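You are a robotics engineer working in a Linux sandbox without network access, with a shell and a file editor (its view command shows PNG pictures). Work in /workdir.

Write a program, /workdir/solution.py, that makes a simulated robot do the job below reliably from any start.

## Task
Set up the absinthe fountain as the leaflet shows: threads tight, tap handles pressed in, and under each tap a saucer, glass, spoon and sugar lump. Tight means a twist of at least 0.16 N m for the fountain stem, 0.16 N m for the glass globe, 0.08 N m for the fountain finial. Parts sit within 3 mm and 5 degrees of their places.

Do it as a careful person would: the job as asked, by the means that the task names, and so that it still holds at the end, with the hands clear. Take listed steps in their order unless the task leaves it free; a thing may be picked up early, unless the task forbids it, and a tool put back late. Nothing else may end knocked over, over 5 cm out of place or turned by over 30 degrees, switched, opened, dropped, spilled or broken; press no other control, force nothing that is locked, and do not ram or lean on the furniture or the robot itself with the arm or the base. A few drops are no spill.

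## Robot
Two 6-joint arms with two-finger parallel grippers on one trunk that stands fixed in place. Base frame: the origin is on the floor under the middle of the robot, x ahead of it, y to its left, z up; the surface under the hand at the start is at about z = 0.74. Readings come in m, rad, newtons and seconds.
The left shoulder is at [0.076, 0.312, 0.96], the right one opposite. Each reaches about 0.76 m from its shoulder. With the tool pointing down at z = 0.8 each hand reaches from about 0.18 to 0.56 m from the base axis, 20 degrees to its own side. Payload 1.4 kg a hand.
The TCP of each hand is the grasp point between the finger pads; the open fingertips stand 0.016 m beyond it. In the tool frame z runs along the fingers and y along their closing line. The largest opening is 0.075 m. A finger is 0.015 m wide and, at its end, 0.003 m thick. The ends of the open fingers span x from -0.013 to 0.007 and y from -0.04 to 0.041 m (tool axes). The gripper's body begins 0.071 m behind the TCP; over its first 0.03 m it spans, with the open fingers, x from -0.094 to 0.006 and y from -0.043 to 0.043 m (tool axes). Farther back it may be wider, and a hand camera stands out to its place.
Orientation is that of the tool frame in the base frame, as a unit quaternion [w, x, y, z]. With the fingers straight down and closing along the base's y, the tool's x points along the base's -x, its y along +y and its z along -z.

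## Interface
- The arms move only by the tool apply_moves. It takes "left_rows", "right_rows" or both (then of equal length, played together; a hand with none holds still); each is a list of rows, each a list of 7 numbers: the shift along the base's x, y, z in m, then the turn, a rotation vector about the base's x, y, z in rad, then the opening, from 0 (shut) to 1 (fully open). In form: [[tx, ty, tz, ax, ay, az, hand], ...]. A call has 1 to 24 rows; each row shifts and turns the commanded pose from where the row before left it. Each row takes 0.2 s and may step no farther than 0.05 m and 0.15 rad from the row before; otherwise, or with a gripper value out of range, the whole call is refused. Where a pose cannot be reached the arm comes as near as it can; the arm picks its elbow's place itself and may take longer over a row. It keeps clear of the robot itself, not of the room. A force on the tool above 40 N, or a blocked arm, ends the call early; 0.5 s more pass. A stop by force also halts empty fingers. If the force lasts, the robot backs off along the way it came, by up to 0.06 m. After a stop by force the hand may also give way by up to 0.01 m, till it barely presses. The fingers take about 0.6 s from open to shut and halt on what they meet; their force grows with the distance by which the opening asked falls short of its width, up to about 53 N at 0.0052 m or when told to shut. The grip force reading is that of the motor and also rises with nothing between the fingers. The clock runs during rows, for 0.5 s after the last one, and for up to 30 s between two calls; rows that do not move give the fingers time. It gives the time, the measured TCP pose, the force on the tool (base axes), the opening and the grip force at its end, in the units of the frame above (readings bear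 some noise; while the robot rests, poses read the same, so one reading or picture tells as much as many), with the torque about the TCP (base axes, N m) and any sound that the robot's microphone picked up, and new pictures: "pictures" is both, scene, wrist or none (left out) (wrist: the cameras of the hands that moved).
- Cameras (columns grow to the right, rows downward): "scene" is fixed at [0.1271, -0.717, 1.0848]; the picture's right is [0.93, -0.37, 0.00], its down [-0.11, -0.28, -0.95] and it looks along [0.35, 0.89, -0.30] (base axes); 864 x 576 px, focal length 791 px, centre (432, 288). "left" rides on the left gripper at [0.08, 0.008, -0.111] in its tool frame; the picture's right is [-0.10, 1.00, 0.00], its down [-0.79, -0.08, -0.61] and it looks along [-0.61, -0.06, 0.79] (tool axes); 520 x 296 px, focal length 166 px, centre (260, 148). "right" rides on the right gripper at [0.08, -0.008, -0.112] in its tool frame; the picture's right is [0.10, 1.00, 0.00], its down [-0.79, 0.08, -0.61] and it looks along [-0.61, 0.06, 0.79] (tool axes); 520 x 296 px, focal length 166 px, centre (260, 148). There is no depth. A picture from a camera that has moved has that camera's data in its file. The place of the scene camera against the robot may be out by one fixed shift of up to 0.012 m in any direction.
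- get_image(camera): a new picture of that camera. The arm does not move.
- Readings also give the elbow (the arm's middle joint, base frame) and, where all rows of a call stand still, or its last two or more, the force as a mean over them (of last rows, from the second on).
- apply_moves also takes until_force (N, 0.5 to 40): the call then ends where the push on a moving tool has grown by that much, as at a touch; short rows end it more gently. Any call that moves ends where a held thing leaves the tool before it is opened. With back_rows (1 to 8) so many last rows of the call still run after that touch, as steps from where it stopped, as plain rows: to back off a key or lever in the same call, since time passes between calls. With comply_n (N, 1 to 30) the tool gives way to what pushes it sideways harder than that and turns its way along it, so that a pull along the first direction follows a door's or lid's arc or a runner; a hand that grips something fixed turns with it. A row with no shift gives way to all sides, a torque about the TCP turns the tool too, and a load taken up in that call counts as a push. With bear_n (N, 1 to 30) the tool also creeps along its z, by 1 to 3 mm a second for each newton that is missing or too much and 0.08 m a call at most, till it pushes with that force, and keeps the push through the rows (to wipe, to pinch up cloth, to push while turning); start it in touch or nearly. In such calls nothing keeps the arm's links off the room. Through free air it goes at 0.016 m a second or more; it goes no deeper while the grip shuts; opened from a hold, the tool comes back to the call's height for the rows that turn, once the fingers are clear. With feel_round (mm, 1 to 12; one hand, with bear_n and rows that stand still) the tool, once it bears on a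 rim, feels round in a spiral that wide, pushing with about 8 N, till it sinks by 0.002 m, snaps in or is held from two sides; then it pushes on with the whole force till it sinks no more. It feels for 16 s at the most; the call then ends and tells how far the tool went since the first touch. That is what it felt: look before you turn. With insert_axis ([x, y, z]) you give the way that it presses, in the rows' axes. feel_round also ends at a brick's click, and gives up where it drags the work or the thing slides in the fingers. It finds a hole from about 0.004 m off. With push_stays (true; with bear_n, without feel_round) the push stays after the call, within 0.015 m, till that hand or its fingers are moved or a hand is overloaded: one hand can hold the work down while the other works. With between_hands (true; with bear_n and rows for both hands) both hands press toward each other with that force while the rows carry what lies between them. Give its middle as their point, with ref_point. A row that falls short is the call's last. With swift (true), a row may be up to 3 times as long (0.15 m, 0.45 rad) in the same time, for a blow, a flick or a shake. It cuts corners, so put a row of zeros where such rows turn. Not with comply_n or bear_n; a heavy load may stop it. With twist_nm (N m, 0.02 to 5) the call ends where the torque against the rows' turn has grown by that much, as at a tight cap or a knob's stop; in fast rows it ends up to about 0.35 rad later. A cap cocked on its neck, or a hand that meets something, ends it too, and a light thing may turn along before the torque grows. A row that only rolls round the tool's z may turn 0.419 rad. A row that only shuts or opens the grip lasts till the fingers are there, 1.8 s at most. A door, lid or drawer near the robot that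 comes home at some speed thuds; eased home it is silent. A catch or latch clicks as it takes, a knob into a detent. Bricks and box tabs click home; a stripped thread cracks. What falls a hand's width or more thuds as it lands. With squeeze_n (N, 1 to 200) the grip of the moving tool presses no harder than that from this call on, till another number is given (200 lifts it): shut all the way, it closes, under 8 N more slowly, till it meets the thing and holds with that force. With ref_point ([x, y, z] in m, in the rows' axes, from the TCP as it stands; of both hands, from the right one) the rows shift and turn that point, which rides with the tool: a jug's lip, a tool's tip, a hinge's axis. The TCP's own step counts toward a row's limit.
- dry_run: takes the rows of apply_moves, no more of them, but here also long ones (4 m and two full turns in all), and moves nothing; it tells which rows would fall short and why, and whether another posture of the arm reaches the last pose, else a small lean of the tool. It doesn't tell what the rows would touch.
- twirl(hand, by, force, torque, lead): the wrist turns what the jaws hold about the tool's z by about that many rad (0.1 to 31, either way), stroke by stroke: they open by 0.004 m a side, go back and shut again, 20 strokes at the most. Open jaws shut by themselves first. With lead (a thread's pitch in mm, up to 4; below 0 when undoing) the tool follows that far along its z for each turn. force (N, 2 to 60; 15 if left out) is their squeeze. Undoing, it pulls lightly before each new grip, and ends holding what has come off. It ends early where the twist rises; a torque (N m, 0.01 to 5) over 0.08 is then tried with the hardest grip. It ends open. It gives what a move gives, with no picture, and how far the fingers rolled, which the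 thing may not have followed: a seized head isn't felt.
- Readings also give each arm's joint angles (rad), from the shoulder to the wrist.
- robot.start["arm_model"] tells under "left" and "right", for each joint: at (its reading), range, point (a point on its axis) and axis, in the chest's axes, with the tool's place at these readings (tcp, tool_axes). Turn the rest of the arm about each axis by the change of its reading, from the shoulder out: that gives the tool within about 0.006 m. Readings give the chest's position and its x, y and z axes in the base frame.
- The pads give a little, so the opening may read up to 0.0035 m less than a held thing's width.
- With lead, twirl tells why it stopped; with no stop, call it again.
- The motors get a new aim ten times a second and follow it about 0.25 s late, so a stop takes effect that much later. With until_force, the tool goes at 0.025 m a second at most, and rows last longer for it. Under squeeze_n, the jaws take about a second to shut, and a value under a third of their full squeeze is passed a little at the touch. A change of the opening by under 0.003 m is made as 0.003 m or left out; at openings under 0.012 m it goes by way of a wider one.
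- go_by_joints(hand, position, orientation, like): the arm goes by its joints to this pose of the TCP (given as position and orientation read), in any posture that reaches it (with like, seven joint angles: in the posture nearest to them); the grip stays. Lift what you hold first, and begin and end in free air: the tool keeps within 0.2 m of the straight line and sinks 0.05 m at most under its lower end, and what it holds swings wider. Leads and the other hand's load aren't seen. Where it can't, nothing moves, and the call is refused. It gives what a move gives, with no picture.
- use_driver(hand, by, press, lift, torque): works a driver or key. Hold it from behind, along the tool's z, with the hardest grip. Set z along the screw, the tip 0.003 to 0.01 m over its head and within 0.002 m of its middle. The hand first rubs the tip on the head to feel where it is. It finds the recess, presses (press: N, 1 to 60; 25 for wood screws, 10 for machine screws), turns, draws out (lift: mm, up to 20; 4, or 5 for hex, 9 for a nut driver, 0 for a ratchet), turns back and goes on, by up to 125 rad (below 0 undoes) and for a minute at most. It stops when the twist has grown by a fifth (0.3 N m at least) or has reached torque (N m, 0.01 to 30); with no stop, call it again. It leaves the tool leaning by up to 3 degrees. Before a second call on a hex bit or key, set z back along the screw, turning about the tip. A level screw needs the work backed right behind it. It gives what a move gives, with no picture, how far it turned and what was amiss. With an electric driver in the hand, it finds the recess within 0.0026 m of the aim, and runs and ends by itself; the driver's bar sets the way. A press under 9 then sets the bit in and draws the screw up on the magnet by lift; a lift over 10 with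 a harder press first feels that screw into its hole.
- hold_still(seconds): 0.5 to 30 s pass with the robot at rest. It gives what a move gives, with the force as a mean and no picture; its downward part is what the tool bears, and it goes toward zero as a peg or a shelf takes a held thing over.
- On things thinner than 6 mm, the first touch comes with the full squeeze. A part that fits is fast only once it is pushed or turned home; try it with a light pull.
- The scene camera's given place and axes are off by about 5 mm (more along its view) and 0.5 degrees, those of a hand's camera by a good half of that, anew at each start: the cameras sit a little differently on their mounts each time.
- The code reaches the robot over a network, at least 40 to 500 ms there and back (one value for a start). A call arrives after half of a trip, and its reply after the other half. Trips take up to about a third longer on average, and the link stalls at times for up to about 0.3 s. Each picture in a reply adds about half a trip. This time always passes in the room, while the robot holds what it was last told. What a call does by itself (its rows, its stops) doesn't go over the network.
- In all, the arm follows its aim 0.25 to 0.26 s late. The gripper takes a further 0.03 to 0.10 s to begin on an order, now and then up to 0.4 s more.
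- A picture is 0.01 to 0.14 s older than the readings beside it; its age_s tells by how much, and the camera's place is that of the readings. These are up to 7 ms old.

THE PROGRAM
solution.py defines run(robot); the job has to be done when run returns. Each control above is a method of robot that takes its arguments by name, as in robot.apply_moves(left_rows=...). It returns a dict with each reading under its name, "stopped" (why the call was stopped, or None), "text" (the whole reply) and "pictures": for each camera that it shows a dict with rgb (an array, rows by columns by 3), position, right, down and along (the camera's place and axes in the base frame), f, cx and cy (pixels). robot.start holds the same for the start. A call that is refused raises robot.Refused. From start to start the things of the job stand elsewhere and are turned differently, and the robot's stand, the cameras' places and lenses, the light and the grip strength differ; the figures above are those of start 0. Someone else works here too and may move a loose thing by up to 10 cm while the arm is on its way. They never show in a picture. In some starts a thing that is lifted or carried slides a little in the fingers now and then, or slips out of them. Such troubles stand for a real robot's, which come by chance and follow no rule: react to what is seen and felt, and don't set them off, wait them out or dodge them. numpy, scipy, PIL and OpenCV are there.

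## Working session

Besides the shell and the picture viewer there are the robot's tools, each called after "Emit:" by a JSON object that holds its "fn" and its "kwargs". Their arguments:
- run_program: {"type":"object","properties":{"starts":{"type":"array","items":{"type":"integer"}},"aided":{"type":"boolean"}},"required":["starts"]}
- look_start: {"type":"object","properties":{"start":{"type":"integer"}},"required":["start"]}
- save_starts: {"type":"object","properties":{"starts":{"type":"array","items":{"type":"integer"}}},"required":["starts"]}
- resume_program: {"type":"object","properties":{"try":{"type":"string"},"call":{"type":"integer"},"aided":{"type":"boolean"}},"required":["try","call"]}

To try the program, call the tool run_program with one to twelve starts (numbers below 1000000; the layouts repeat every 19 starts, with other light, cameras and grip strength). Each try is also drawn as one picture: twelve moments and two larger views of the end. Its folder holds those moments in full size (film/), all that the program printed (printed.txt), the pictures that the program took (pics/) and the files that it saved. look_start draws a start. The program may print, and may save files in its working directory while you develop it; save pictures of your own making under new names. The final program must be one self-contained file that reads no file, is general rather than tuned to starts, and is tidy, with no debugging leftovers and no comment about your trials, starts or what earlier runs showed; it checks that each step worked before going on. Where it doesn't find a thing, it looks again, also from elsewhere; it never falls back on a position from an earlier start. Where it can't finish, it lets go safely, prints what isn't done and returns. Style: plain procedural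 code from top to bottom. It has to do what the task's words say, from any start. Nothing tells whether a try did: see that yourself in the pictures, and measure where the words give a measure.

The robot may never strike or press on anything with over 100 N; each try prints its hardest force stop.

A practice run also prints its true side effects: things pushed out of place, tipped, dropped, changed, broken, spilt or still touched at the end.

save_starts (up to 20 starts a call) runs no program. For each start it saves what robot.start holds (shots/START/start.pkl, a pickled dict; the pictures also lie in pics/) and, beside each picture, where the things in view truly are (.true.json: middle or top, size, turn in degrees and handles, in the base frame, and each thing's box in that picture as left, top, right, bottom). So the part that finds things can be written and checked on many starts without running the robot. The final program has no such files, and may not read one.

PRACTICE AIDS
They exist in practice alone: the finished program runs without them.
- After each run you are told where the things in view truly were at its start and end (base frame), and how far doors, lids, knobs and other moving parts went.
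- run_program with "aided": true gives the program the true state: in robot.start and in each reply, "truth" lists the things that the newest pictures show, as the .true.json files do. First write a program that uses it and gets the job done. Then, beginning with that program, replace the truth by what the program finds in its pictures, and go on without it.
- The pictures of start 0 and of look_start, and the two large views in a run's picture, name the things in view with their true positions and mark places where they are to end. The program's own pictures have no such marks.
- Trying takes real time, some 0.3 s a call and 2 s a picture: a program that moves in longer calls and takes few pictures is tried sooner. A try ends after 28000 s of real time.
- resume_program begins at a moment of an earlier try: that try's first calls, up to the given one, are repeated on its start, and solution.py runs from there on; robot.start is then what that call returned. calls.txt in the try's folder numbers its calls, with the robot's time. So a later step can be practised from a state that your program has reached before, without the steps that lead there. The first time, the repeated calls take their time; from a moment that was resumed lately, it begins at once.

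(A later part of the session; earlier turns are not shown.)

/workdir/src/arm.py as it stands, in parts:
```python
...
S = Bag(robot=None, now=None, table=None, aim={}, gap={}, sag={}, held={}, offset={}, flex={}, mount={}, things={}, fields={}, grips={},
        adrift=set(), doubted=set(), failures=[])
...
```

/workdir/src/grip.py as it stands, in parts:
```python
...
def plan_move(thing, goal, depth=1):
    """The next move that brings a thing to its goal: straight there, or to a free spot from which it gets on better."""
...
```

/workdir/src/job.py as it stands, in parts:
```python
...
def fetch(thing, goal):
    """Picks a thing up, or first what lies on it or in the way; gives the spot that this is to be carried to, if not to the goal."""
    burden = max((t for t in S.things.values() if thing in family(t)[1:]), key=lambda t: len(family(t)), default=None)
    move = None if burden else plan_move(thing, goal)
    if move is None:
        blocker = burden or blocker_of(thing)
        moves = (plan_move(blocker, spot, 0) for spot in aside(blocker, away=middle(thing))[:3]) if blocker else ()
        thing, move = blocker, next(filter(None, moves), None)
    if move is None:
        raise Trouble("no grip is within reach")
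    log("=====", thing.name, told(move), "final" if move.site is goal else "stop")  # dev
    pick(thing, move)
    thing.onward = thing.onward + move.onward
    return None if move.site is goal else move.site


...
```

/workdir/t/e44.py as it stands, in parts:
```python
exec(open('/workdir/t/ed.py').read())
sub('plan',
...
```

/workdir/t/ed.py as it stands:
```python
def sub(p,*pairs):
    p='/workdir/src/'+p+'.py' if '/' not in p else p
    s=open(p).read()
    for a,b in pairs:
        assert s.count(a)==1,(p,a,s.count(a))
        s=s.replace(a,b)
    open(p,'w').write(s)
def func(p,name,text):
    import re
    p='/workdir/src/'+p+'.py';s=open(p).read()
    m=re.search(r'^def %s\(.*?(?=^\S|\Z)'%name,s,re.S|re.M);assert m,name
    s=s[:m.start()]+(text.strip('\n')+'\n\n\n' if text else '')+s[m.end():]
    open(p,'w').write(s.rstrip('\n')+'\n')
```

```bash
cd /workdir; cat src/handle.py; cat t/h.py t/x25.py x25.py 2>/dev/null; cat t/mk.py
```

```text
SQUEEZE = {"stem": 60, "bar": 40, "washer": 6, "globe": 35, "glass": 40, "sugar": 6}
TWIST_GRIP = {"stem": 1.4, "globe": 0.47, "finial": 1.0}


def joints_for(hand, T):
    q, reach = solve(hand, T)
    if np.min(reach) < -0.03:
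        raise Trouble(f"a pose is out of the {hand} arm's reach")
    return q


def set_fingers(hand, opening, **options):
    send(hand, [aimed(hand)] * 3, opening, **options)


def withdraw(hand, opening, shifts):
    """Opens the fingers and draws them straight away."""
    T = tool(hand)
    set_fingers(hand, opening)
    follow(hand, solve(hand, shifted(T, shifts))[0], 0.3)


def get_clear(hand):
    """Draws an empty hand out of a tight place."""
    if not S.held[hand] and clearance(hand, joints(hand), partner=False)[0] < 0.006:
        find_aim(hand)
        opening = min(gap(hand) + 0.008, MAX_GAP)
        way = way_out(hand, tool(hand), opening)
        withdraw(hand, opening, way.shifts if way else np.outer((0.02, 0.04), unit(0.3 * up() - tool(hand)[:3, 2])))


def give_up_grip(thing, hand, grip, way, why):
    """Backs away from a thing, which is then to be looked for anew and taken another way."""
    S.failures.append(thing.pose @ grip.frame)
    withdraw(hand, grip.opening, way.empty)
    lose(family(thing)[-1], why)


def reach_round(thing, hand, grip, way, from_afar=True):
    """Brings the open fingers round a thing, looking at it anew on the way there."""
    park(other(hand))
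    thing.pose, S.gap[hand], views = way.place, grip.opening, []
    back = -(way.place @ grip.frame)[:3, 2]
    shifts = way.empty[-1] + np.array([0.05 * (back + up()), 0.07 * up(), 0.07 * back, 0.03 * (back + up())])
    q, reach = solve(hand, shifted(way.place @ grip.frame, shifts))
    for shift in [*shifts[(reach > 0) & (clearance(hand, q) > 0.02) & from_afar][:1], way.empty[-1]]:
        travel(hand, joints_for(hand, shifted(thing.pose @ grip.frame, shift)))
        views.append(look(hand))
        check_neighbours(thing, views[-1:])
        check_place(thing, views)
        if norm(carry(thing.pose, grip.contact) - carry(way.place, grip.contact)) > 0.008 or difference(thing.shape, way.place, thing.pose)[1] > 0.12:
            raise Trouble(f"the {thing.name} lies otherwise than was thought")
    settle(hand, joints_for(hand, shifted(thing.pose @ grip.frame, way.empty[-1])), tolerance=0.0015)
    stopped = follow(hand, joints_for(hand, shifted(thing.pose @ grip.frame, np.r_[way.empty[::-1], [np.zeros(3)]])), 0.3)
    goal = joints_for(hand, thing.pose @ grip.frame)
    if stopped or not settle(hand, goal, tolerance=0.0015) and norm((tool(hand) - fk(hand, goal))[:3, 3]) > 0.004:
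        give_up_grip(thing, hand, grip, way, "could not be reached")
    check_place(thing, views + [snap(hand)], 0.002)
    settle(hand, joints_for(hand, thing.pose @ grip.frame))


def has_hold(hand, width):
    return max(0.9 * width - 0.005, 0.4 * width) < gap(hand) < 1.1 * width + 0.004


def pick(thing, move):
    hand, grip = move.hand, move.grip
    reach_round(thing, hand, grip, move.start)
    set_fingers(hand, 0, squeeze_n=SQUEEZE.get(thing.kind, 30))
    log("  shut, expected %.1f" % (grip.width * 1000), felt(hand))  # dev
    if not has_hold(hand, grip.width):
        give_up_grip(thing, hand, grip, move.start, "was not between the fingers")
    T, grip.width, thing.home = tool(hand), gap(hand), thing.pose if thing.home is None else thing.home
    thing.in_hand = inv(T) @ thing.pose
    thing.in_hand[1, 3] -= carry(thing.in_hand, grip.contact)[1]
    thing.hand, thing.grip, thing.planned, S.held[hand] = hand, grip, move.end, thing
    thing.parent, thing.done, thing.fast, thing.sought = None, False, False, False
    follow(hand, solve(hand, shifted(T, move.start.loaded))[0], 0.3)
    check_hold(thing, [look(hand)])
    if has_slid(thing, move.start):
        S.failures.append(T)


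def over(thing, place, heights):
    """Joint angles that hold a thing at heights over a place."""
    return joints_for(thing.hand, shifted(place, np.multiply.outer(heights, up())) @ inv(thing.in_hand))


def height_over(thing, place):
    return (world_pose(thing)[:3, 3] - place[:3, 3]) @ up()


def lower(thing, place, height, tolerance=0.0008):
    """Brings a held thing's foot straight up or down, and then precisely, to a height over a place; tells whether it met nothing."""
    follow(thing.hand, over(thing, place, np.linspace(height_over(thing, place), height, 5)[1:]), 0.25)
    return settle(thing.hand, over(thing, place, height), thing.in_hand[:3, 3], tolerance)


def lift_off(thing, way):
    """Lifts a thing that is still held near its place straight up to the top of its way down."""
    top = way.loaded[-1] @ up()
    rise = min(top + 0.004 - height_over(thing, way.place), top + 0.03)
    if thing.hand and rise > 0 and norm(horizontal(middle(thing) - way.origin)) < 0.1:
        follow(thing.hand, solve(thing.hand, shifted(tool(thing.hand), np.outer(np.linspace(0, rise, 8)[1:], up())))[0], 0.25)


def creep(thing, place, bottom):
    """Lowers a held thing in short, corrected steps till it is down at a height over a place or rests on something.

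    It gives how far aside its foot was at the last free step.
    """
    top = height_over(thing, place)
    heights = np.linspace(top, bottom - 0.003, max(int((top - bottom) / 0.0017), 0) + 4)
    goals, foot = over(thing, place, heights), world_pose(thing)[:3, 3] - place[:3, 3]
    for last, goal, height in zip(goals, goals[1:], heights[1:]):
        free = height_over(thing, place)
        nudge(thing.hand, goal, thing.in_hand[:3, 3], goal - last)
        if height_over(thing, place) < free - 0.001:
            foot = world_pose(thing)[:3, 3] - place[:3, 3]
        if not bottom < height_over(thing, place) < height + 0.0035 or norm(horizontal(held_back(thing.hand, thing.in_hand[:3, 3]))) > 0.011:
            break
    return horizontal(foot)


def touch_down(thing, place):
    """Feels at what height a held thing meets its place, and centres it there; gives the place at that height.

    The arm gives way at a slant as it hands over a weight, so a heavy thing is set down anew till it lands in the middle.
    """
    creep(thing, place, -0.003)
    log("  crept", (world_pose(thing)[:3, 3] - place[:3, 3]) * 1000, felt(thing.hand))  # dev
    place = shifted(place, min(height_over(thing, place), 0.003) * up())
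    q, weight = over(thing, place, 0.0), 9.81 * thing.shape.mass * (thing.shape.mass > 0.1)
    J = jacobian(thing.hand, q, place[:3, 3])[3:]
    slant = J / STIFFNESS @ J[2]
    lead = 0.0012 * horizontal(slant) / slant[2] * (weight > 0)
    for _ in range(4):
        lower(thing, shifted(place, lead), 0.0012, 0.0006)
        log("  centred", (world_pose(thing)[:3, 3] - place[:3, 3]) * 1000, felt(thing.hand))  # dev
        if weight:
            follow(thing.hand, q, 0.25, weight, carry(place, thing.shape.weight_at))
        miss = horizontal(world_pose(thing)[:3, 3] - place[:3, 3])
        log("  landed", miss * 1000)  # dev
        if norm(miss) < 0.001:
            break
        lead -= 0.6 * miss * (weight > 0)
    return place


def feel_in(thing, place, mouth):
    """Dabs a held thing on the likeliest spots round its place till it sinks past the mouth; gives the place as it was felt, or None."""
    spots = 0.0013 * rng.normal(size=(400, 2)) @ S.table[:3, :2].T
    odds, spot = np.ones(len(spots)), np.zeros(3)
    for _ in range(7):
        aside = spot + creep(thing, shifted(place, spot), mouth - 0.003)
        log("  dab", spot * 1000, aside * 1000, "h %.1f mouth %.1f" % (height_over(thing, place) * 1000, mouth * 1000), felt(thing.hand))  # dev
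        if height_over(thing, place) < mouth - 0.0025:
            return shifted(place, (spot + aside * (thing.grip.contact[2] < 0.06)) / 2)
        odds *= 0.15 + 0.85 * ramp(norm(spots - aside, axis=1), 0.0007, 0.0016)
        spot = spots[((norm(spots - spots[:, None], axis=2) < 0.001) @ odds).argmax()]
        lower(thing, shifted(place, spot), height_over(thing, place) + 0.003)
    return None


def slide_to(thing, place, height, push=0.0):
    """Moves a held thing straight down to a height over a place, if need be under a push; tells whether it got there."""
    if height_over(thing, place) > height + 0.002:
        q = over(thing, place, np.linspace(height_over(thing, place), height, 4)[1:])
        follow(thing.hand, q, 0.25, push, place[:3, 3])
        if push:
            follow(thing.hand, q[-1], 0.25)
        log("  at %.1f push %.1f" % (height * 1000, push), (world_pose(thing)[:3, 3] - place[:3, 3]) * 1000, felt(thing.hand))  # dev
    return height_over(thing, place) < height + 0.0035 + 0.1 * height


def insert(thing, place, mouth):
    """Takes a held thing from just over the mouth down to its place; gives that place as it was felt."""
    felt_place, guided = feel_in(thing, place, mouth), thing.grip.contact[2] < 0.06
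    for height in [*np.arange(mouth - 0.018, 0.004, -0.025), 0]:
        if felt_place is None:
            break
        down = slide_to(thing, felt_place, height)
        if guided:
            felt_place = shifted(felt_place, 0.7 * horizontal(world_pose(thing)[:3, 3] - felt_place[:3, 3]))
            down = down or slide_to(thing, felt_place, height, 1.5 + 9.81 * thing.shape.mass)
        if not down:
            felt_place = feel_in(thing, felt_place, height_over(thing, place))
    if felt_place is None:
        raise Trouble(f"the {thing.name} did not go in")
    return felt_place


def release(thing, place, way, drop=None):
    """Leaves a held thing at its place; unless it is to drop the last bit, the weight of a heavy one is handed over before the fingers open."""
    hand, q = thing.hand, over(thing, place, drop or 0.0)
    let_go(thing)
    if drop:
        send(hand, [motor_aim(hand, q)] * 2, thing.grip.opening)
    elif thing.shape.mass > 0.1:
        follow(hand, q, 0.25)
        log("  handed", (carry(tool(hand), thing.in_hand[:3, 3]) - place[:3, 3]) * 1000, felt(hand))  # dev
    thing.pose = place
    withdraw(hand, thing.grip.opening, way.empty)


def has_slid(thing, way, leeway=1.0):
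    """Whether a held thing sits otherwise in the fingers than it did when its way was planned."""
    shift, turn = difference(thing.shape, way.in_hand, thing.in_hand)
    return shift > 0.008 * leeway or turn > 0.12 * leeway


def approach(thing, where):
    """How a held thing gets from here to a site, with a clear path to the top of its way down; or None."""
    park(other(thing.hand))
    way = landing(thing, where)
    if not way and norm(thing.planned.origin - where.origin) < 0.002 and not has_slid(thing, thing.planned, 0.5):
        way = thing.planned
    if way:
        way.path = plan_route(thing.hand, over(thing, way.place, way.loaded[-1] @ up()), 0.027)
    return way if way and way.path is not None else None


def check_carried(thing, way, views):
    check_hold(thing, views)
    if has_slid(thing, way):
        raise Trouble(f"the {thing.name} moved in the fingers")


def put_down(thing, way):
    hand = thing.hand
    go(hand, way.path, 0.8)
    views = [look(hand)]
    check_carried(thing, way, views)
    check_neighbours(thing, views)
    lower(thing, way.place, 0.0005, 0.0012)
    release(thing, way.place, way)
    thing.pose = shifted(thing.pose, ((way.origin - way.place[:3, 3]) @ up()) * up())
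    check_place(thing, [look(hand)], 0.004)


def let_down(hand):
    """Lowers what a hand holds till it rests on something, and lets go of it there."""
    for _ in range(60):
        T = tool(hand)
        if not S.held[hand] or held_back(hand, np.zeros(3))[2] < -0.008:
            break
        send(hand, [motor_aim(hand, solve(hand, shifted(T, -depth * up()))[0]) for depth in (0.004, 0.008, 0.012)])
    if S.held[hand]:
        let_go(S.held[hand])
    get_clear(hand)


def post_helper(thing, way, point, parent):
    """Brings the other hand's camera to where it sees a point across the view of the working hand; tells whether it could."""
    hand, helper = thing.hand, other(thing.hand)
    T = way.place @ inv(thing.in_hand)
    facing = solve(hand, shifted(T, np.array([np.zeros(3), way.empty[-1]])))[0]
    own = carry(tool(hand), S.mount[hand][:3, 3]) - point
    add_thing("seated", thing.shape, way.place)
    goal = viewpoint(helper, point, 0.35, [own, -own], [parent.name, "seated"], facing=facing)
    del S.things["seated"]
    if goal is not None:
        travel(helper, goal)
        send(helper, [aimed(helper)])
    return goal is not None


def align(thing, parent, views):
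    """Fits a held thing and what it is to go on together, starting from several heights."""
    pairs = [(holding(thing), resting(parent)) for _ in range(3)]
    for (carried, base), lift in zip(pairs, (0, 0.003, -0.003)):
        carried.place = carried.start @ pose(p=lift * EZ)
        fit([carried, base], views, (0.005, 0.003, 0.002, 0.001, 0.0005, 0.0003), 0.0015)
    carried, base = max(pairs, key=lambda pair: pair[0].support + pair[1].support)
    note("align", thing, carried, views); note("align", parent, base, views)  # dev
    if not borne_out(parent, base):
        lose(family(parent)[-1], "is not where it was")
    thing.in_hand = carried.place
    shift_thing(parent, base.place)


def fit_on_seat(thing, start, views, coarse):
    """Fits a thing and what it sits on together."""
    placed = guess(thing.shape, start, doubt(start, 0.003, 0.003, 0.04, 0.08, up()), [thing.name])
    placed.base = resting(thing.parent, 0.001 if thing.parent.parent else 0.003)
    fit([placed, placed.base], views, (0.008, 0.006, 0.004, 0.002, 0.001, 0.0005, 0.0003)[0 if coarse else 2:], 0.0012)
    note("inspect", thing, placed, views); note("inspect", thing.parent, placed.base, views)  # dev
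    placed.seen = placed.counts.max(initial=0) >= 15 and placed.support > SEAT_SUPPORT.get(thing.kind, 0.22)
    placed.found, seat = thing.parent.pose @ inv(placed.base.place) @ placed.place, thing.parent.pose @ thing.seat
    waist = thing.shape.centre[2] * EZ * (thing.kind != "guard")
    placed.off, placed.turned = carry(placed.found, waist) - carry(seat, waist), difference(thing.shape, seat, placed.found)[1]
    log("  off", placed.off * 1000, "%.1f deg" % (placed.turned * 57.3))  # dev
    return placed


def inspect(thing, views):
    """Fits a thing that has been left on its seat, from more sides if in doubt; gives how far it is off sideways and upward (m), and turned (rad)."""
    placed = fit_on_seat(thing, thing.pose, views, False)
    if not placed.seen or norm(placed.off) > 0.0018 or placed.turned > 0.04 or FITTINGS[thing.kind].drop and len(views) < 4:
        views = views[-3:] + glance(middle(thing), 3, skip=[t.name for t in S.things.values() if t in family(thing) or thing in family(t)])
        placed = fit_on_seat(thing, thing.pose, views, not placed.seen)
    if placed.support < 0.36 and not thing.fast:
        turned = fit_on_seat(thing, seat_scan(thing, views, 0.012), views, False)
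        placed = turned if turned.seen and turned.support > max(1.3 * placed.support, 0.27) else placed
< truncated lines 305-310 >
...e, False
        lose(family(thing)[-1], "is not where it was put")
    shift_thing(thing, placed.found)
    return horizontal(placed.off), placed.off @ up(), placed.turned


def press(thing, place):
    """Pushes a held thing home, harder each time, and tells whether it snapped in; the push is taken off again within the same move."""
    hand, q = thing.hand, over(thing, place, 0.0)
    for force in FITTINGS[thing.kind].push * np.array([0.7, 0.85, 1]):
        force = most_push(hand, q, force, place[:3, 3], MAX_BRIEF_LAG)
        stopped = send(hand, [motor_aim(hand, q, share * force, place[:3, 3]) for share in np.interp(np.arange(1, 25), [0, 10, 15, 24], [0, 1, 1, 0.05])])
        log("  press %.1f" % force, (world_pose(thing)[:3, 3] - place[:3, 3]) * 1000, felt(hand))  # dev
        thing.fast |= "snap" in S.now["text"] or "click" in S.now["text"]
        if thing.fast or stopped or height_over(thing, place) > 0.007:
            break
    return thing.fast


def start_thread(thing, place):
    """Turns a held part onto its thread under a light push, and makes sure that a pull no longer lifts it; gives where it then stands."""
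    hand, foot = thing.hand, place[:3, 3]
    places = place @ pose(axis_turn(2, -np.linspace(0, FITTINGS[thing.kind].start, 9)))
    q = joints_for(hand, places @ inv(thing.in_hand))
    follow(hand, q, 0.3, 5 + 9.81 * thing.shape.mass, foot)
    low = height_over(thing, place)
    log("  turned", (world_pose(thing)[:3, 3] - place[:3, 3]) * 1000, felt(hand))  # dev
    follow(hand, q[-1], 0.25, -3.5, foot)
    log("  pulled", (world_pose(thing)[:3, 3] - place[:3, 3]) * 1000, felt(hand))  # dev
    if height_over(thing, place) > low + 0.003:
        raise Trouble(f"the {thing.name} did not catch its thread")
    return places


def twist_on(thing, hand):
    """The twist with which a thing resists a clockwise turn; a high one is the mean of three readings."""
    twists = []
    while len(twists) < (3 if sum(twists) > 0.07 else 1):
        if twists:
            send(hand, [aimed(hand)])
        twists.append((S.now[hand + "_moment"] + np.cross(tool(hand)[:3, 3] - thing.pose[:3, 3], S.now[hand + "_force"])) @ up())
    return np.mean(twists)


def tighten(thing):
    """Screws a started part down, stroke by stroke, till it has twice stood firm against well over the twist that it needs.

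    The fingers squeeze so lightly that they slip before the work is moved.
    """
    how, stroke = FITTINGS[thing.kind], turning_grip(thing, FITTINGS[thing.kind].bear)
    hand, grip, twists, firm = stroke.hand, stroke.grip, [], 0
    log("===== tighten", thing.name, hand, "c%.1f" % stroke.cost, grip.contact * 1000, len(stroke.angles), "pitch %.0f" % np.degrees(np.arcsin(-grip.frame[2, 2])))  # dev
    reach_round(thing, hand, grip, stroke)
    seat = thing.parent.pose @ thing.seat
    for _ in range(int(50 / stroke.angles[-1])):
        slips = (np.array(twists) > 0.12).sum()
        set_fingers(hand, 0, squeeze_n=min(TWIST_GRIP[thing.kind] / grip.width * 1.06 ** min(slips, 8), 60))
        if not has_hold(hand, grip.width):
            break
        sink = np.clip(0.0002 * stroke.angles, 0, max(height_over(thing, seat), 0))
        q = joints_for(hand, thing.pose @ pose(axis_turn(2, -stroke.angles), -np.outer(sink, EZ)) @ grip.frame)
        for first in range(1, len(q), 2):
            last = min(first + 1, len(q) - 1)
            follow(hand, q[first:last + 1], 0.8, how.bear, thing.pose[:3, 3])
            twists.append(twist_on(thing, hand))
            firm += twists[-1] > 1.25 * how.thread + np.clip(np.median(twists), 0, 0.05)
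            if firm == 2:
                break
        log("  stroke", " ".join("%.2f" % t for t in twists[-(last + 1) // 2:]), (tool(hand)[:3, 3] - fk(hand, q[last])[:3, 3]) * 1000, felt(hand))  # dev
        follow(hand, q[last], 0.25)
        thing.pose = shifted(thing.pose, -sink[last] * up())
        if thing.kind == "finial":
            shift_thing(thing.parent, shifted(thing.parent.pose, horizontal((tool(hand) - fk(hand, q[last]))[:3, 3])))
        set_fingers(hand, grip.opening)
        follow(hand, joints_for(hand, thing.pose @ pose(axis_turn(2, -stroke.angles[last::-1])) @ grip.frame), 0.9)
        if firm == 2:
            break
        settle(hand, joints_for(hand, thing.pose @ grip.frame), tolerance=0.0015, tries=2)
    withdraw(hand, grip.opening, stroke.empty)
    if firm < 2:
        raise Trouble(f"the {thing.name} did not come tight")
    thing.fast = True
    return [hand]


def line_up(thing, parent, way, hands, height, carried=False):
    """Centres a held thing by sight at a height over its seat, and gives the seat's place."""
    views, before = [snap(hand) for hand in hands], parent.pose
    if carried or abs(gap(thing.hand) - thing.grip.width) > 0.0006:
        check_carried(thing, way, views)
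    align(thing, parent, views)
    way.place = parent.pose @ inv(before) @ way.place
    settle(thing.hand, over(thing, way.place, height_over(thing, way.place)), thing.in_hand[:3, 3], 0.002)
    if not lower(thing, way.place, height, 0.0006) and height_over(thing, way.place) > height + 0.003:
        raise Trouble(f"the {thing.name} met something over its seat")
    return way.place


def mount(thing, parent, way):
    """Carries a held thing over its seat, lines it up by sight, and leaves it there; gives the hands that can see it."""
    how, hand, mouth = FITTINGS[thing.kind], thing.hand, way.loaded[-1] @ up() - 0.012
    go(hand, way.path, 0.8)
    hands = [hand] + [other(hand)] * post_helper(thing, way, way.place[:3, 3] + (mouth + 0.004) * up(), parent)
    line_up(thing, parent, way, hands, mouth + 0.004, True)
    place = line_up(thing, parent, way, hands, mouth + 0.0029)
    if how.feels:
        place = insert(thing, place, mouth)
    if how.drop:
        lower(thing, way.place, how.drop, 0.0008)
        place = line_up(thing, parent, way, hands, how.drop)
        log("  hover", (world_pose(thing)[:3, 3] - place[:3, 3]) * 1000, felt(hand))  # dev
    elif not how.feels:
        place = touch_down(thing, place)
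    if how.push:
        place = shifted(place, -how.stop * up())
        if not press(thing, place):
            raise Trouble(f"the {thing.name} did not snap in")
    if how.start:
        park(other(hand))
        places = start_thread(thing, place)
        place, way.empty = places[-1], way.empty @ (places[-1] @ inv(place))[:3, :3].T
    release(thing, place, way, how.drop)
    return hands
import pickle,time,traceback
np.set_printoptions(precision=1,suppress=True,linewidth=220)
START=int(os.getcwd().split('start')[-1].split('_')[0]) if 'start' in os.getcwd() else 0
LOGF=open('log.txt','a');CALLS=[];COUNT=[0];KEPT=[]
def log(*a): print('%5.0f'%S.now['clock'],*a,file=LOGF,flush=True)
class Counted:
    def __init__(s,r): s.r=r;s.start=r.start;s.Refused=r.Refused
    def __getattr__(s,n):
        def f(**k):
            out=getattr(s.r,n)(**k);COUNT[0]+=1;remember(out)
            CALLS.append((COUNT[0],n,k,{a:b for a,b in out.items() if a not in('pictures','arm_model','text')},{h:S.aim[h].copy() for h in HANDS}))
            extra=[l for l in out['text'].split('\n') if l and not l.startswith(('left_','right_','clock','chest','left joints allow','right joints allow','stops so far','head pan'))]
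            if extra and n!='get_image': log('   #%d'%COUNT[0],n,' | '.join(extra)[:260])
            return out
        return f
def load_state(point):
    d=pickle.load(open(point,'rb'));things=d.pop('things');held=d.pop('held');COUNT[0]=d.pop('count');d.pop('last');S.__dict__.update(d);S.things={}
    for n,t in things.items(): add_thing(n,SURROUNDINGS if n=='room' else SHAPES[t['kind']],t['pose']).__dict__.update(t)
    for t in S.things.values(): t.parent=S.things.get(t.parent)
    S.held={h:S.things.get(n) for h,n in held.items()}
def restore(robot,point=None):
    begin(Counted(robot))
    if point:
        load_state(point);return
    d=pickle.load(open(f'/workdir/runs/{"006" if START<12 else "008"}_start{START}/survey.pkl','rb'))
    S.offset,S.flex,S.mount=d['offset'],d['flex'],d['mount'];S.things={}
    S.table,P=pickle.load(open(f'/workdir/t/found{START}.pkl','rb'))
    for n,p in P.items(): add_thing(n,SHAPES[n.rstrip(' 12')],p)
    add_thing('room',SURROUNDINGS,S.table)
    pl=S.things['plinth']
    if pl.pose[1,0]>0: pl.pose=pl.pose@at(turn=(0,0,180))
def things_state():
    return {n:{k:(v.name if k=='parent' and v else v) for k,v in t.__dict__.items() if k not in('shape','onward')} for n,t in S.things.items() if n=='room' or t.kind in SHAPES}
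def checkpoint(name):
    d={k:v for k,v in S.__dict__.items() if k not in('robot','now','views','fields','grips','things','held','pairs')}
    d['things']=things_state();d['held']={h:t and t.name for h,t in S.held.items()};d['count']=COUNT[0];d['last']=S.now if 'pictures' not in S.now else {k:v for k,v in S.now.items() if k!='pictures'}
    name+='_%d'%COUNT[0]*os.path.exists(f'cp_{name}.pkl');pickle.dump(d,open(f'cp_{name}.pkl','wb'));log('checkpoint',name,'call',COUNT[0],'cpu %.0f'%time.process_time())
SHOTS=[]
def shot(v,items,X,r,label='',skip=()):
    z=unit(X-v.pose[:3,3]);x=unit(np.cross(z,EZ));T=pose(np.stack([x,np.cross(z,x),z],1),X);xs=np.linspace(-r,r,320);ys=xs[30:290];eye=v.pose[:3,3]
    u=np.float32(project(v,carry(T,np.stack([*np.meshgrid(xs,ys),np.zeros((len(ys),len(xs)))],-1)))[0]);im=cv2.remap(v.rgb,u[...,0],u[...,1],cv2.INTER_CUBIC)
    for form,place in items:
        e=edges_in(v,form,place,screens_before(v,carry(place,form.centre),form.size,skip),most=150);d=e.points-eye;L=carry(inv(T),eye+d*(((X-eye)@z)/(d@z))[:,None])
        for a,b,_ in L: cv2.circle(im,(int((a-xs[0])/(xs[1]-xs[0])*16),int((b-ys[0])/(xs[1]-xs[0])*16)),11,(0,255,0),-1,cv2.LINE_AA,4)
    os.makedirs('ov',exist_ok=True);cv2.putText(im,'%d %s'%(len(SHOTS),label),(3,14),0,.45,(255,255,0),1);cv2.imwrite('ov/%03d.jpg'%len(SHOTS),im[...,::-1]);SHOTS.append(label)
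def note(what,thing,r,views):
    k=len(SHOTS);os.makedirs('fits',exist_ok=True)
    for v,f in list(zip(views,r.frames))[-2 if what in('align','inspect') else -1:]: shot(v,[(r.form,f@r.place)],carry(f@r.place,r.form.centre),r.form.size*1.15+.006,what+' '+thing.name,r.skip)
    for v in views:
        if not hasattr(v,'saved'): v.saved=len(KEPT);KEPT.append(1);pickle.dump({a:(cv2.imencode('.png',b)[1] if a in('rgb','mask') else b) for a,b in v.__dict__.items()},open('fits/v%03d.pkl'%v.saved,'wb'))
    pickle.dump(dict(what=what,name=thing.name,start=r.start,place=r.place,prior=r.prior,hand=r.hand,views=[v.saved for v in views],things=things_state(),table=S.table),open('fits/f%03d.pkl'%k,'wb'))
    log('  [%d]'%k,what,thing.name,dpose(r.start,r.place),'sup',(r.each*100).astype(int),r.counts.astype(int))
def dpose(A,B):
    return ('d%s r%s'%((B[:3,3]-A[:3,3])*1000,np.degrees(rotvec(B[:3,:3]@A[:3,:3].T)))).replace('  ',' ').replace('[ ','[')
def felt(hand):
    return 'F%s M%s gap %.1f grip %.0f'%(np.array(S.now.get(hand+'_mean force',S.now[hand+'_force'])),S.now[hand+'_moment'],gap(hand)*1000,S.now[hand+'_grip_force'])
def told(m):
    p=lambda w:np.degrees(np.arcsin(-(w.place@m.grip.frame)[2,2]))
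    return '%s c%.1f at %s w%.0f/%.0f p%.0f/%.0f to %s'%(m.hand,m.cost,m.grip.contact*1000,m.grip.width*1000,m.grip.opening*1000,p(m.start),p(m.end),m.end.place[:3,3]*1000)
whole=run;WATCH=[]
def watch():
    r=S.robot.get_image(camera='scene');p=dict(r['pictures']['scene']);p['rgb']=cv2.imencode('.jpg',np.asarray(p['rgb'],np.uint8),[cv2.IMWRITE_JPEG_QUALITY,95])[1];os.makedirs('watch',exist_ok=True)
    pickle.dump(dict(picture=p,truth=r.get('truth'),clock=S.now['clock'],q={h:joints(h) for h in HANDS},gaps={h:gap(h) for h in HANDS},table=S.table,things={n:{k:v for k,v in t.items() if k not in('planned','grip')} for n,t in things_state().items()}),open('watch/%03d.pkl'%len(WATCH),'wb'));WATCH.append(1)
def run(robot):
    try: main(robot)
    except Exception: log(traceback.format_exc());print(traceback.format_exc()[-150:])
    log('end cpu %.0f'%time.process_time());pickle.dump(CALLS,open('calls.pkl','wb'))
def truth_now():
    S.now=r=S.robot.apply_moves(left_rows=[[0,0,0,0,0,0,min(1,S.gap['left']/MAX_GAP)]],right_rows=[[0,0,0,0,0,0,min(1,S.gap['right']/MAX_GAP)]],pictures='both');return r.get('truth',[])
def tr(*names):
    r=S.robot.apply_moves(left_rows=[[0,0,0,0,0,0,S.gap['left']/MAX_GAP]],pictures='scene');S.now=r
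    return ' '.join('%s %s %s/%s'%(t['name'].split()[-1],np.rint(np.array(t['centre'])*1000).astype(int),t.get('yaw'),t.get('tilt')) for t in r.get('truth',[]) if t['name'].split()[-1] in names)
_relocate=relocate;LOST=[0,8]
def relocate(thing):
    LOST[0]+=1
    if time.process_time()>700 or LOST[0]>LOST[1]: raise RuntimeError('cpu')
    _relocate(thing)
TRUE={}
def remember(out):
    for t in out.get('truth') or []:
        k=t['name'].split()[-1];L=TRUE.setdefault(k,[]);c=np.array(t['centre'])
        L[:]=[u for u in L if k in('saucer','glass','spoon','lump','handle') and norm(np.array(u['centre'])-c)>.011]+[t]
def true_of(thing):
    L=TRUE.get({'sugar':'lump','crowned lid':'lid'}.get(thing.kind,thing.kind),[])
    if not L or 'plinth' not in TRUE: return None,None
    shift=np.array(TRUE['plinth'][0]['centre'])-middle(S.things['plinth']);t=min(L,key=lambda t:norm(np.array(t['centre'])-shift-middle(thing)));c=np.array(t['centre'][:2])
    if thing.kind=='spoon': y=rad(t['yaw']);u=np.array([np.cos(y),np.sin(y)]);c=c+.0319*u*np.sign(u[0])
    return c,t
_check_seat=check_seat
def check_seat(thing,*a):
    parent=thing.parent
    try: return _check_seat(thing,*a)
    finally:
        c,t=true_of(thing);p,_=true_of(parent)
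        if c is not None and p is not None:
            o,pl=true_of(S.things['plinth']);y=rad(pl['yaw']);ax=np.array([np.cos(y),np.sin(y)]);ax*=-np.sign(ax[1]);n=thing.name[-1]
            nom=o+ax*({'handle':.086}.get(thing.kind,.118))*{'1':1,'2':-1}.get(n,0)
            log('  TRUE',thing.name,'par',(c-(nom if thing.kind in('saucer','handle') else p))*1000,'nom',(c-nom)*1000,'z %.0f yaw %.0f tilt %s'%((t['centre'][2]-pl['centre'][2])*1000,(t.get('yaw',0)-pl['yaw']+45)%90-45,t.get('tilt')))
_survey=survey
def survey():
    V=_survey();log('survey done cpu %.0f'%time.process_time())
    pickle.dump([{a:(cv2.imencode('.png',b)[1] if a in('rgb','mask') else b) for a,b in v.__dict__.items()} for v in V],open('views.pkl','wb'));return V
_stock=take_stock
def take_stock(V): _stock(V);checkpoint('stock')
_print=print
def print(*a,**k):
    if 'file' not in k: log(*a)
    _print(*a,**k)
def main(robot):
    whole(Counted(robot));checkpoint('end')
import sys
parts=["import os\nos.environ['OPENBLAS_NUM_THREADS']='1'\n"]+[open(f'/workdir/src/{m}.py').read().strip('\n') for m in open('/workdir/src/ORDER').read().split()]
parts+=[open('/workdir/t/'+f).read() for f in sys.argv[1:]]
open('/workdir/solution.py','w').write('\n\n\n'.join(parts)+'\n')
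```

```bash
cd /workdir; sed -n 28,52p src/grip.py; grep -n "S.grips" -r src t/*.py | cut -c1-150; cat t/sum.py
```

```text
    """Many ways to hold a kind of thing: tool poses in its frame, with widths, openings and costs."""
    kind = thing.kind
    if kind not in S.grips:
        choice = rng.integers(len(HOLDS[kind]), size=count)
        low, high, closing, width, cost = (np.array(column, float)[choice] for column in zip(*HOLDS[kind]))
        contact, closing = (low + rng.uniform(size=(count, 1)) * (high - low)) / 1000, unit(closing) * rng.choice([-1, 1], (count, 1))
        R = tool_frame(np.cross(closing, rng.normal(size=(count, 3))), closing)
        depth = rng.choice([0.0145, 0.013, 0.012, 0.01, 0.008, 0.005, 0.001, -0.003], count)
        aside = np.where(rng.uniform(size=count) < 0.35, rng.uniform(0.0, 0.003, count), 0.25 * depth - 0.005)
        frames = pose(R, contact - R[..., 0] * aside[:, None] - R[..., 2] * depth[:, None])
        width, spare = width / 1000, rng.choice(SPARES.get(kind, (3.5, 5, 7, 7, 11)), count) / 1000

        def room(points):
            return pieces_distance(thing.shape.pieces, carry(frames, points).reshape(-1, 3)).reshape(count, -1)

        bite = room(np.concatenate([PAD + np.outer(side * width / 2, EY)[:, None] for side in (-1, 1)], 1)).min(1)
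        width, opening = width - 2 * bite, np.minimum(width - 2 * bite + 2 * spare, MAX_GAP)
        free = (room(hand_balls("left", opening)) - HAND_RADII).min(1)
        kept = (np.abs(bite) < (0.003 if kind in ("stem", "glass") else 0.0012)) & (free > (0.001 if kind in SPARES else 0.003))
        cost = cost + 4 * ramp(depth, 0.007, 0.016) ** 3 + 0.3 * ramp(depth, 0.002, -0.004) + 0.8 * ramp(free, 0.009, 0.003) + (0.5 + 300 * aside) * (aside > 0)
        S.grips[kind] = Bag(frames=frames[kept], contact=contact[kept], width=width[kept], opening=opening[kept], cost=cost[kept])
    return S.grips[kind]


def grip_number(grips, k):
src/grip.py:30:    if kind not in S.grips:
src/grip.py:48:        S.grips[kind] = Bag(frames=frames[kept], contact=contact[kept], width=width[kept], opening=opening[kept], cost=cost[kept])
src/grip.py:49:    return S.grips[kind]
import sys,re,glob
for d in sorted(glob.glob(f'/workdir/runs/{sys.argv[1]}*'),key=lambda s:int(s.split('start')[1])):
    out=[];L=open(d+'/log.txt').read().split('\n')
    for l in L:
        m=re.match(r'\s*(\d+) +(.*)',l)
        if not m:
            if 'Error' in l: out.append(l[:60])
            continue
        t,x=m.groups()
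        if x.startswith('====='):
            w=x.split()
            if w[1]=='tighten': out.append('T')
            elif w[1]=='aside': out.append('aside')
            else: out.append((w[1][:3]+(w[2] if w[2] in '12' else ''))+('' if w[-1]=='final' else '>'))
        elif x.startswith(('TROUBLE','REVIEW')): out.append('{%s %s%s}'%(t,'R:'*x.startswith('R'),re.sub(r'\bthe ','',x.split(' ',1)[1])[:34]))
        elif 'found' in x and x[0]=='[': out.append('f'+x.split()[2][1:])
        elif x.startswith('#') and re.search('thud|crack|blocked|force|left the tool',x): out.append('<%s %s>'%(t,re.search('thud|crack|blocked|force|left the tool',x).group()))
        elif x.startswith(('Stopped','The fountain','end cpu')): out.append('|'+t+' '+x)
    s=' '.join(out)
    for _ in range(3): s=re.sub(r'(\{\d+ ([^}]*)\}\**) \{\d+ \2\}',r'\1*',s)
    s=re.sub(r'(<\d+ left the tool> ?)+','<left> ',s)
    print(d.split('/')[-1],s)
```

```bash
cd /workdir; cat t/g8.py; python3 - <<'E'
exec(open('/workdir/t/ed.py').read())
sub('grip',('    if kind not in S.grips:','    if (thing.name, kind) not in S.grips:'),
 ('        S.grips[kind] = Bag(','        S.grips[thing.name, kind] = Bag('),('    return S.grips[kind]','    return S.grips[thing.name, kind]'))
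sub('job',('''    move = None if burden else plan_move(thing, goal)
''','''    move = None
    for _ in range(0 if burden else 3):
        move = plan_move(thing, goal) or move
        if move and (move.site is goal or move.onward):
            break
        S.grips, thing.onward = {}, []
'''))
E
grep -n "onward" src/*.py | cut -c1-160
```

```text
exec(open('/workdir/t/dev.py').read())
class Picked(Exception): pass
def pick(thing,move): raise Picked(thing,move)
for s in eval(sys.argv[1]):
    found(s);pl=S.things['plinth'];J={h:rest_joints(h) for h in HANDS};joints=lambda h:J[h]
    if pl.pose[1,0]>0: pl.pose=pl.pose@at(turn=(0,0,180))
    for n,p,seat in STEPS:
        t=S.things[n];par=S.things[p];t0=time.process_time();out=[]
        if n in sys.argv[2].split(',') or sys.argv[2]=='all':
            goal=seat_site(t,par,seat)
            for k in range(5):
                log=lambda *a:None;told=lambda m:''
                try: fetch(t,goal)
                except Picked as e: th,m=e.args
                except Trouble as e: out.append('NONE');break
                pit=lambda w:np.degrees(np.arcsin(-(w.place@m.grip.frame)[2,2]))
                Q=lambda w,sh:solve(m.hand,shifted(w.place@m.grip.frame,sh))[0]
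                th.pose=m.start.place;th.in_hand=inv(m.grip.frame);S.held[m.hand]=th;J[m.hand]=Q(m.start,m.start.loaded[-1]);S.gap[m.hand]=S.now[m.hand+'_finger_gap']=m.grip.width
                r=plan_route(m.hand,Q(m.end,m.end.loaded[-1]),.027);S.held[m.hand]=None;J[m.hand]=rest_joints(m.hand)
                out.append('%s%s c%.1f z%.0f p%.0f/%.0f%s'%(th.name+' ' if th is not t else '',m.hand[0],m.cost,m.grip.contact[2]*1000,pit(m.start),pit(m.end),' NOROUTE'*(r is None)))
                th.pose=m.end.place;th.onward=th.onward+m.onward
                if m.site is goal: break
            if len(out)>1 or sys.argv[2]!='all' or 'NO' in out[0] or m.cost>7: print('%2d %-9s %4.1fs %s'%(s,n,time.process_time()-t0,' => '.join(out)),flush=True)
        t.pose=par.pose@seat;t.parent=par
        if n=='finial': del S.things[n];par.kind='crowned lid';par.shape=SHAPES[par.kind]
src/grip.py:158:            best = Bag(hand=hand, grip=grip, start=start, end=end, site=there, onward=[], cost=total[k] + start.cost + end.cost)
src/grip.py:216:    for meant in thing.onward[-1:]:
src/grip.py:221:    if limit < 7 + 3 * len(thing.onward):
src/grip.py:239:        onward = move and best_move(last.hand, thing, there, last.held, goal, targets[last.hand], 6)
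src/grip.py:240:        total = np.hypot(move.cost, onward.cost) + 2 if onward else np.inf
src/grip.py:242:            best, limit, move.onward = move, total, [onward]
src/job.py:81:        if move and (move.site is goal or move.onward):
src/job.py:83:        S.grips, thing.onward = {}, []
src/job.py:92:    thing.onward = thing.onward + move.onward
src/plan.py:224:                         home=None, onward=[], off=np.zeros(3), lead=np.zeros(3))
```

```bash
cd /workdir; python3 - <<'E'
exec(open('/workdir/t/ed.py').read())
sub('job',('''        S.grips, thing.onward = {}, []
''','''        del S.grips[thing.name, thing.kind], thing.onward[:]
'''))
E
(timeout 280 python3 t/g8.py "[10,11,12,16]*2" "sugar 2" > /tmp/a.txt 2>&1 &); timeout 280 python3 t/g8.py "[16,16,16,9]" "finial,stem" | cut -c1-200; sleep 20; cat /tmp/a.txt | cut -c1-200
```

```text
16 stem       0.9s l c0.7 z206 p44/44
16 finial     1.9s r c7.3 z18 p39/46
16 stem       0.7s l c0.7 z205 p38/38
16 finial     1.9s r c7.3 z18 p39/46
16 stem       0.8s l c0.7 z205 p38/38
16 finial     1.8s r c7.3 z18 p39/46
 9 stem      12.3s saucer 1 l c4.6 z16 p33/34 => glass 2 l c1.2 z85 p15/15 => NONE
 9 finial     2.9s r c1.4 z18 p78/77 => r c1.5 z16 p57/34
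10 sugar 2   18.5s l c2.6 z12 p53/53 => l c2.1 z12 p51/52 => l c5.4 z11 p73/69
```

```bash
cd /workdir; sleep 60; cat /tmp/a.txt | cut -c1-200; python3 t/mk.py h.py x25.py
```

```text
10 sugar 2   18.5s l c2.6 z12 p53/53 => l c2.1 z12 p51/52 => l c5.4 z11 p73/69
11 sugar 2   25.7s r c1.3 z11 p89/89 => r c1.8 z11 p75/75 => r c1.9 z12 p59/59 => l c3.6 z12 p69/66
12 sugar 2   14.9s l c1.6 z12 p77/79 => l c4.5 z11 p72/70
16 sugar 2    9.9s l c9.9 z11 p36/36
10 sugar 2    4.4s l c8.1 z11 p37/37
11 sugar 2    2.8s l c8.3 z11 p37/36
12 sugar 2    4.5s l c9.7 z11 p36/37
16 sugar 2    2.6s l c9.9 z11 p36/36
```

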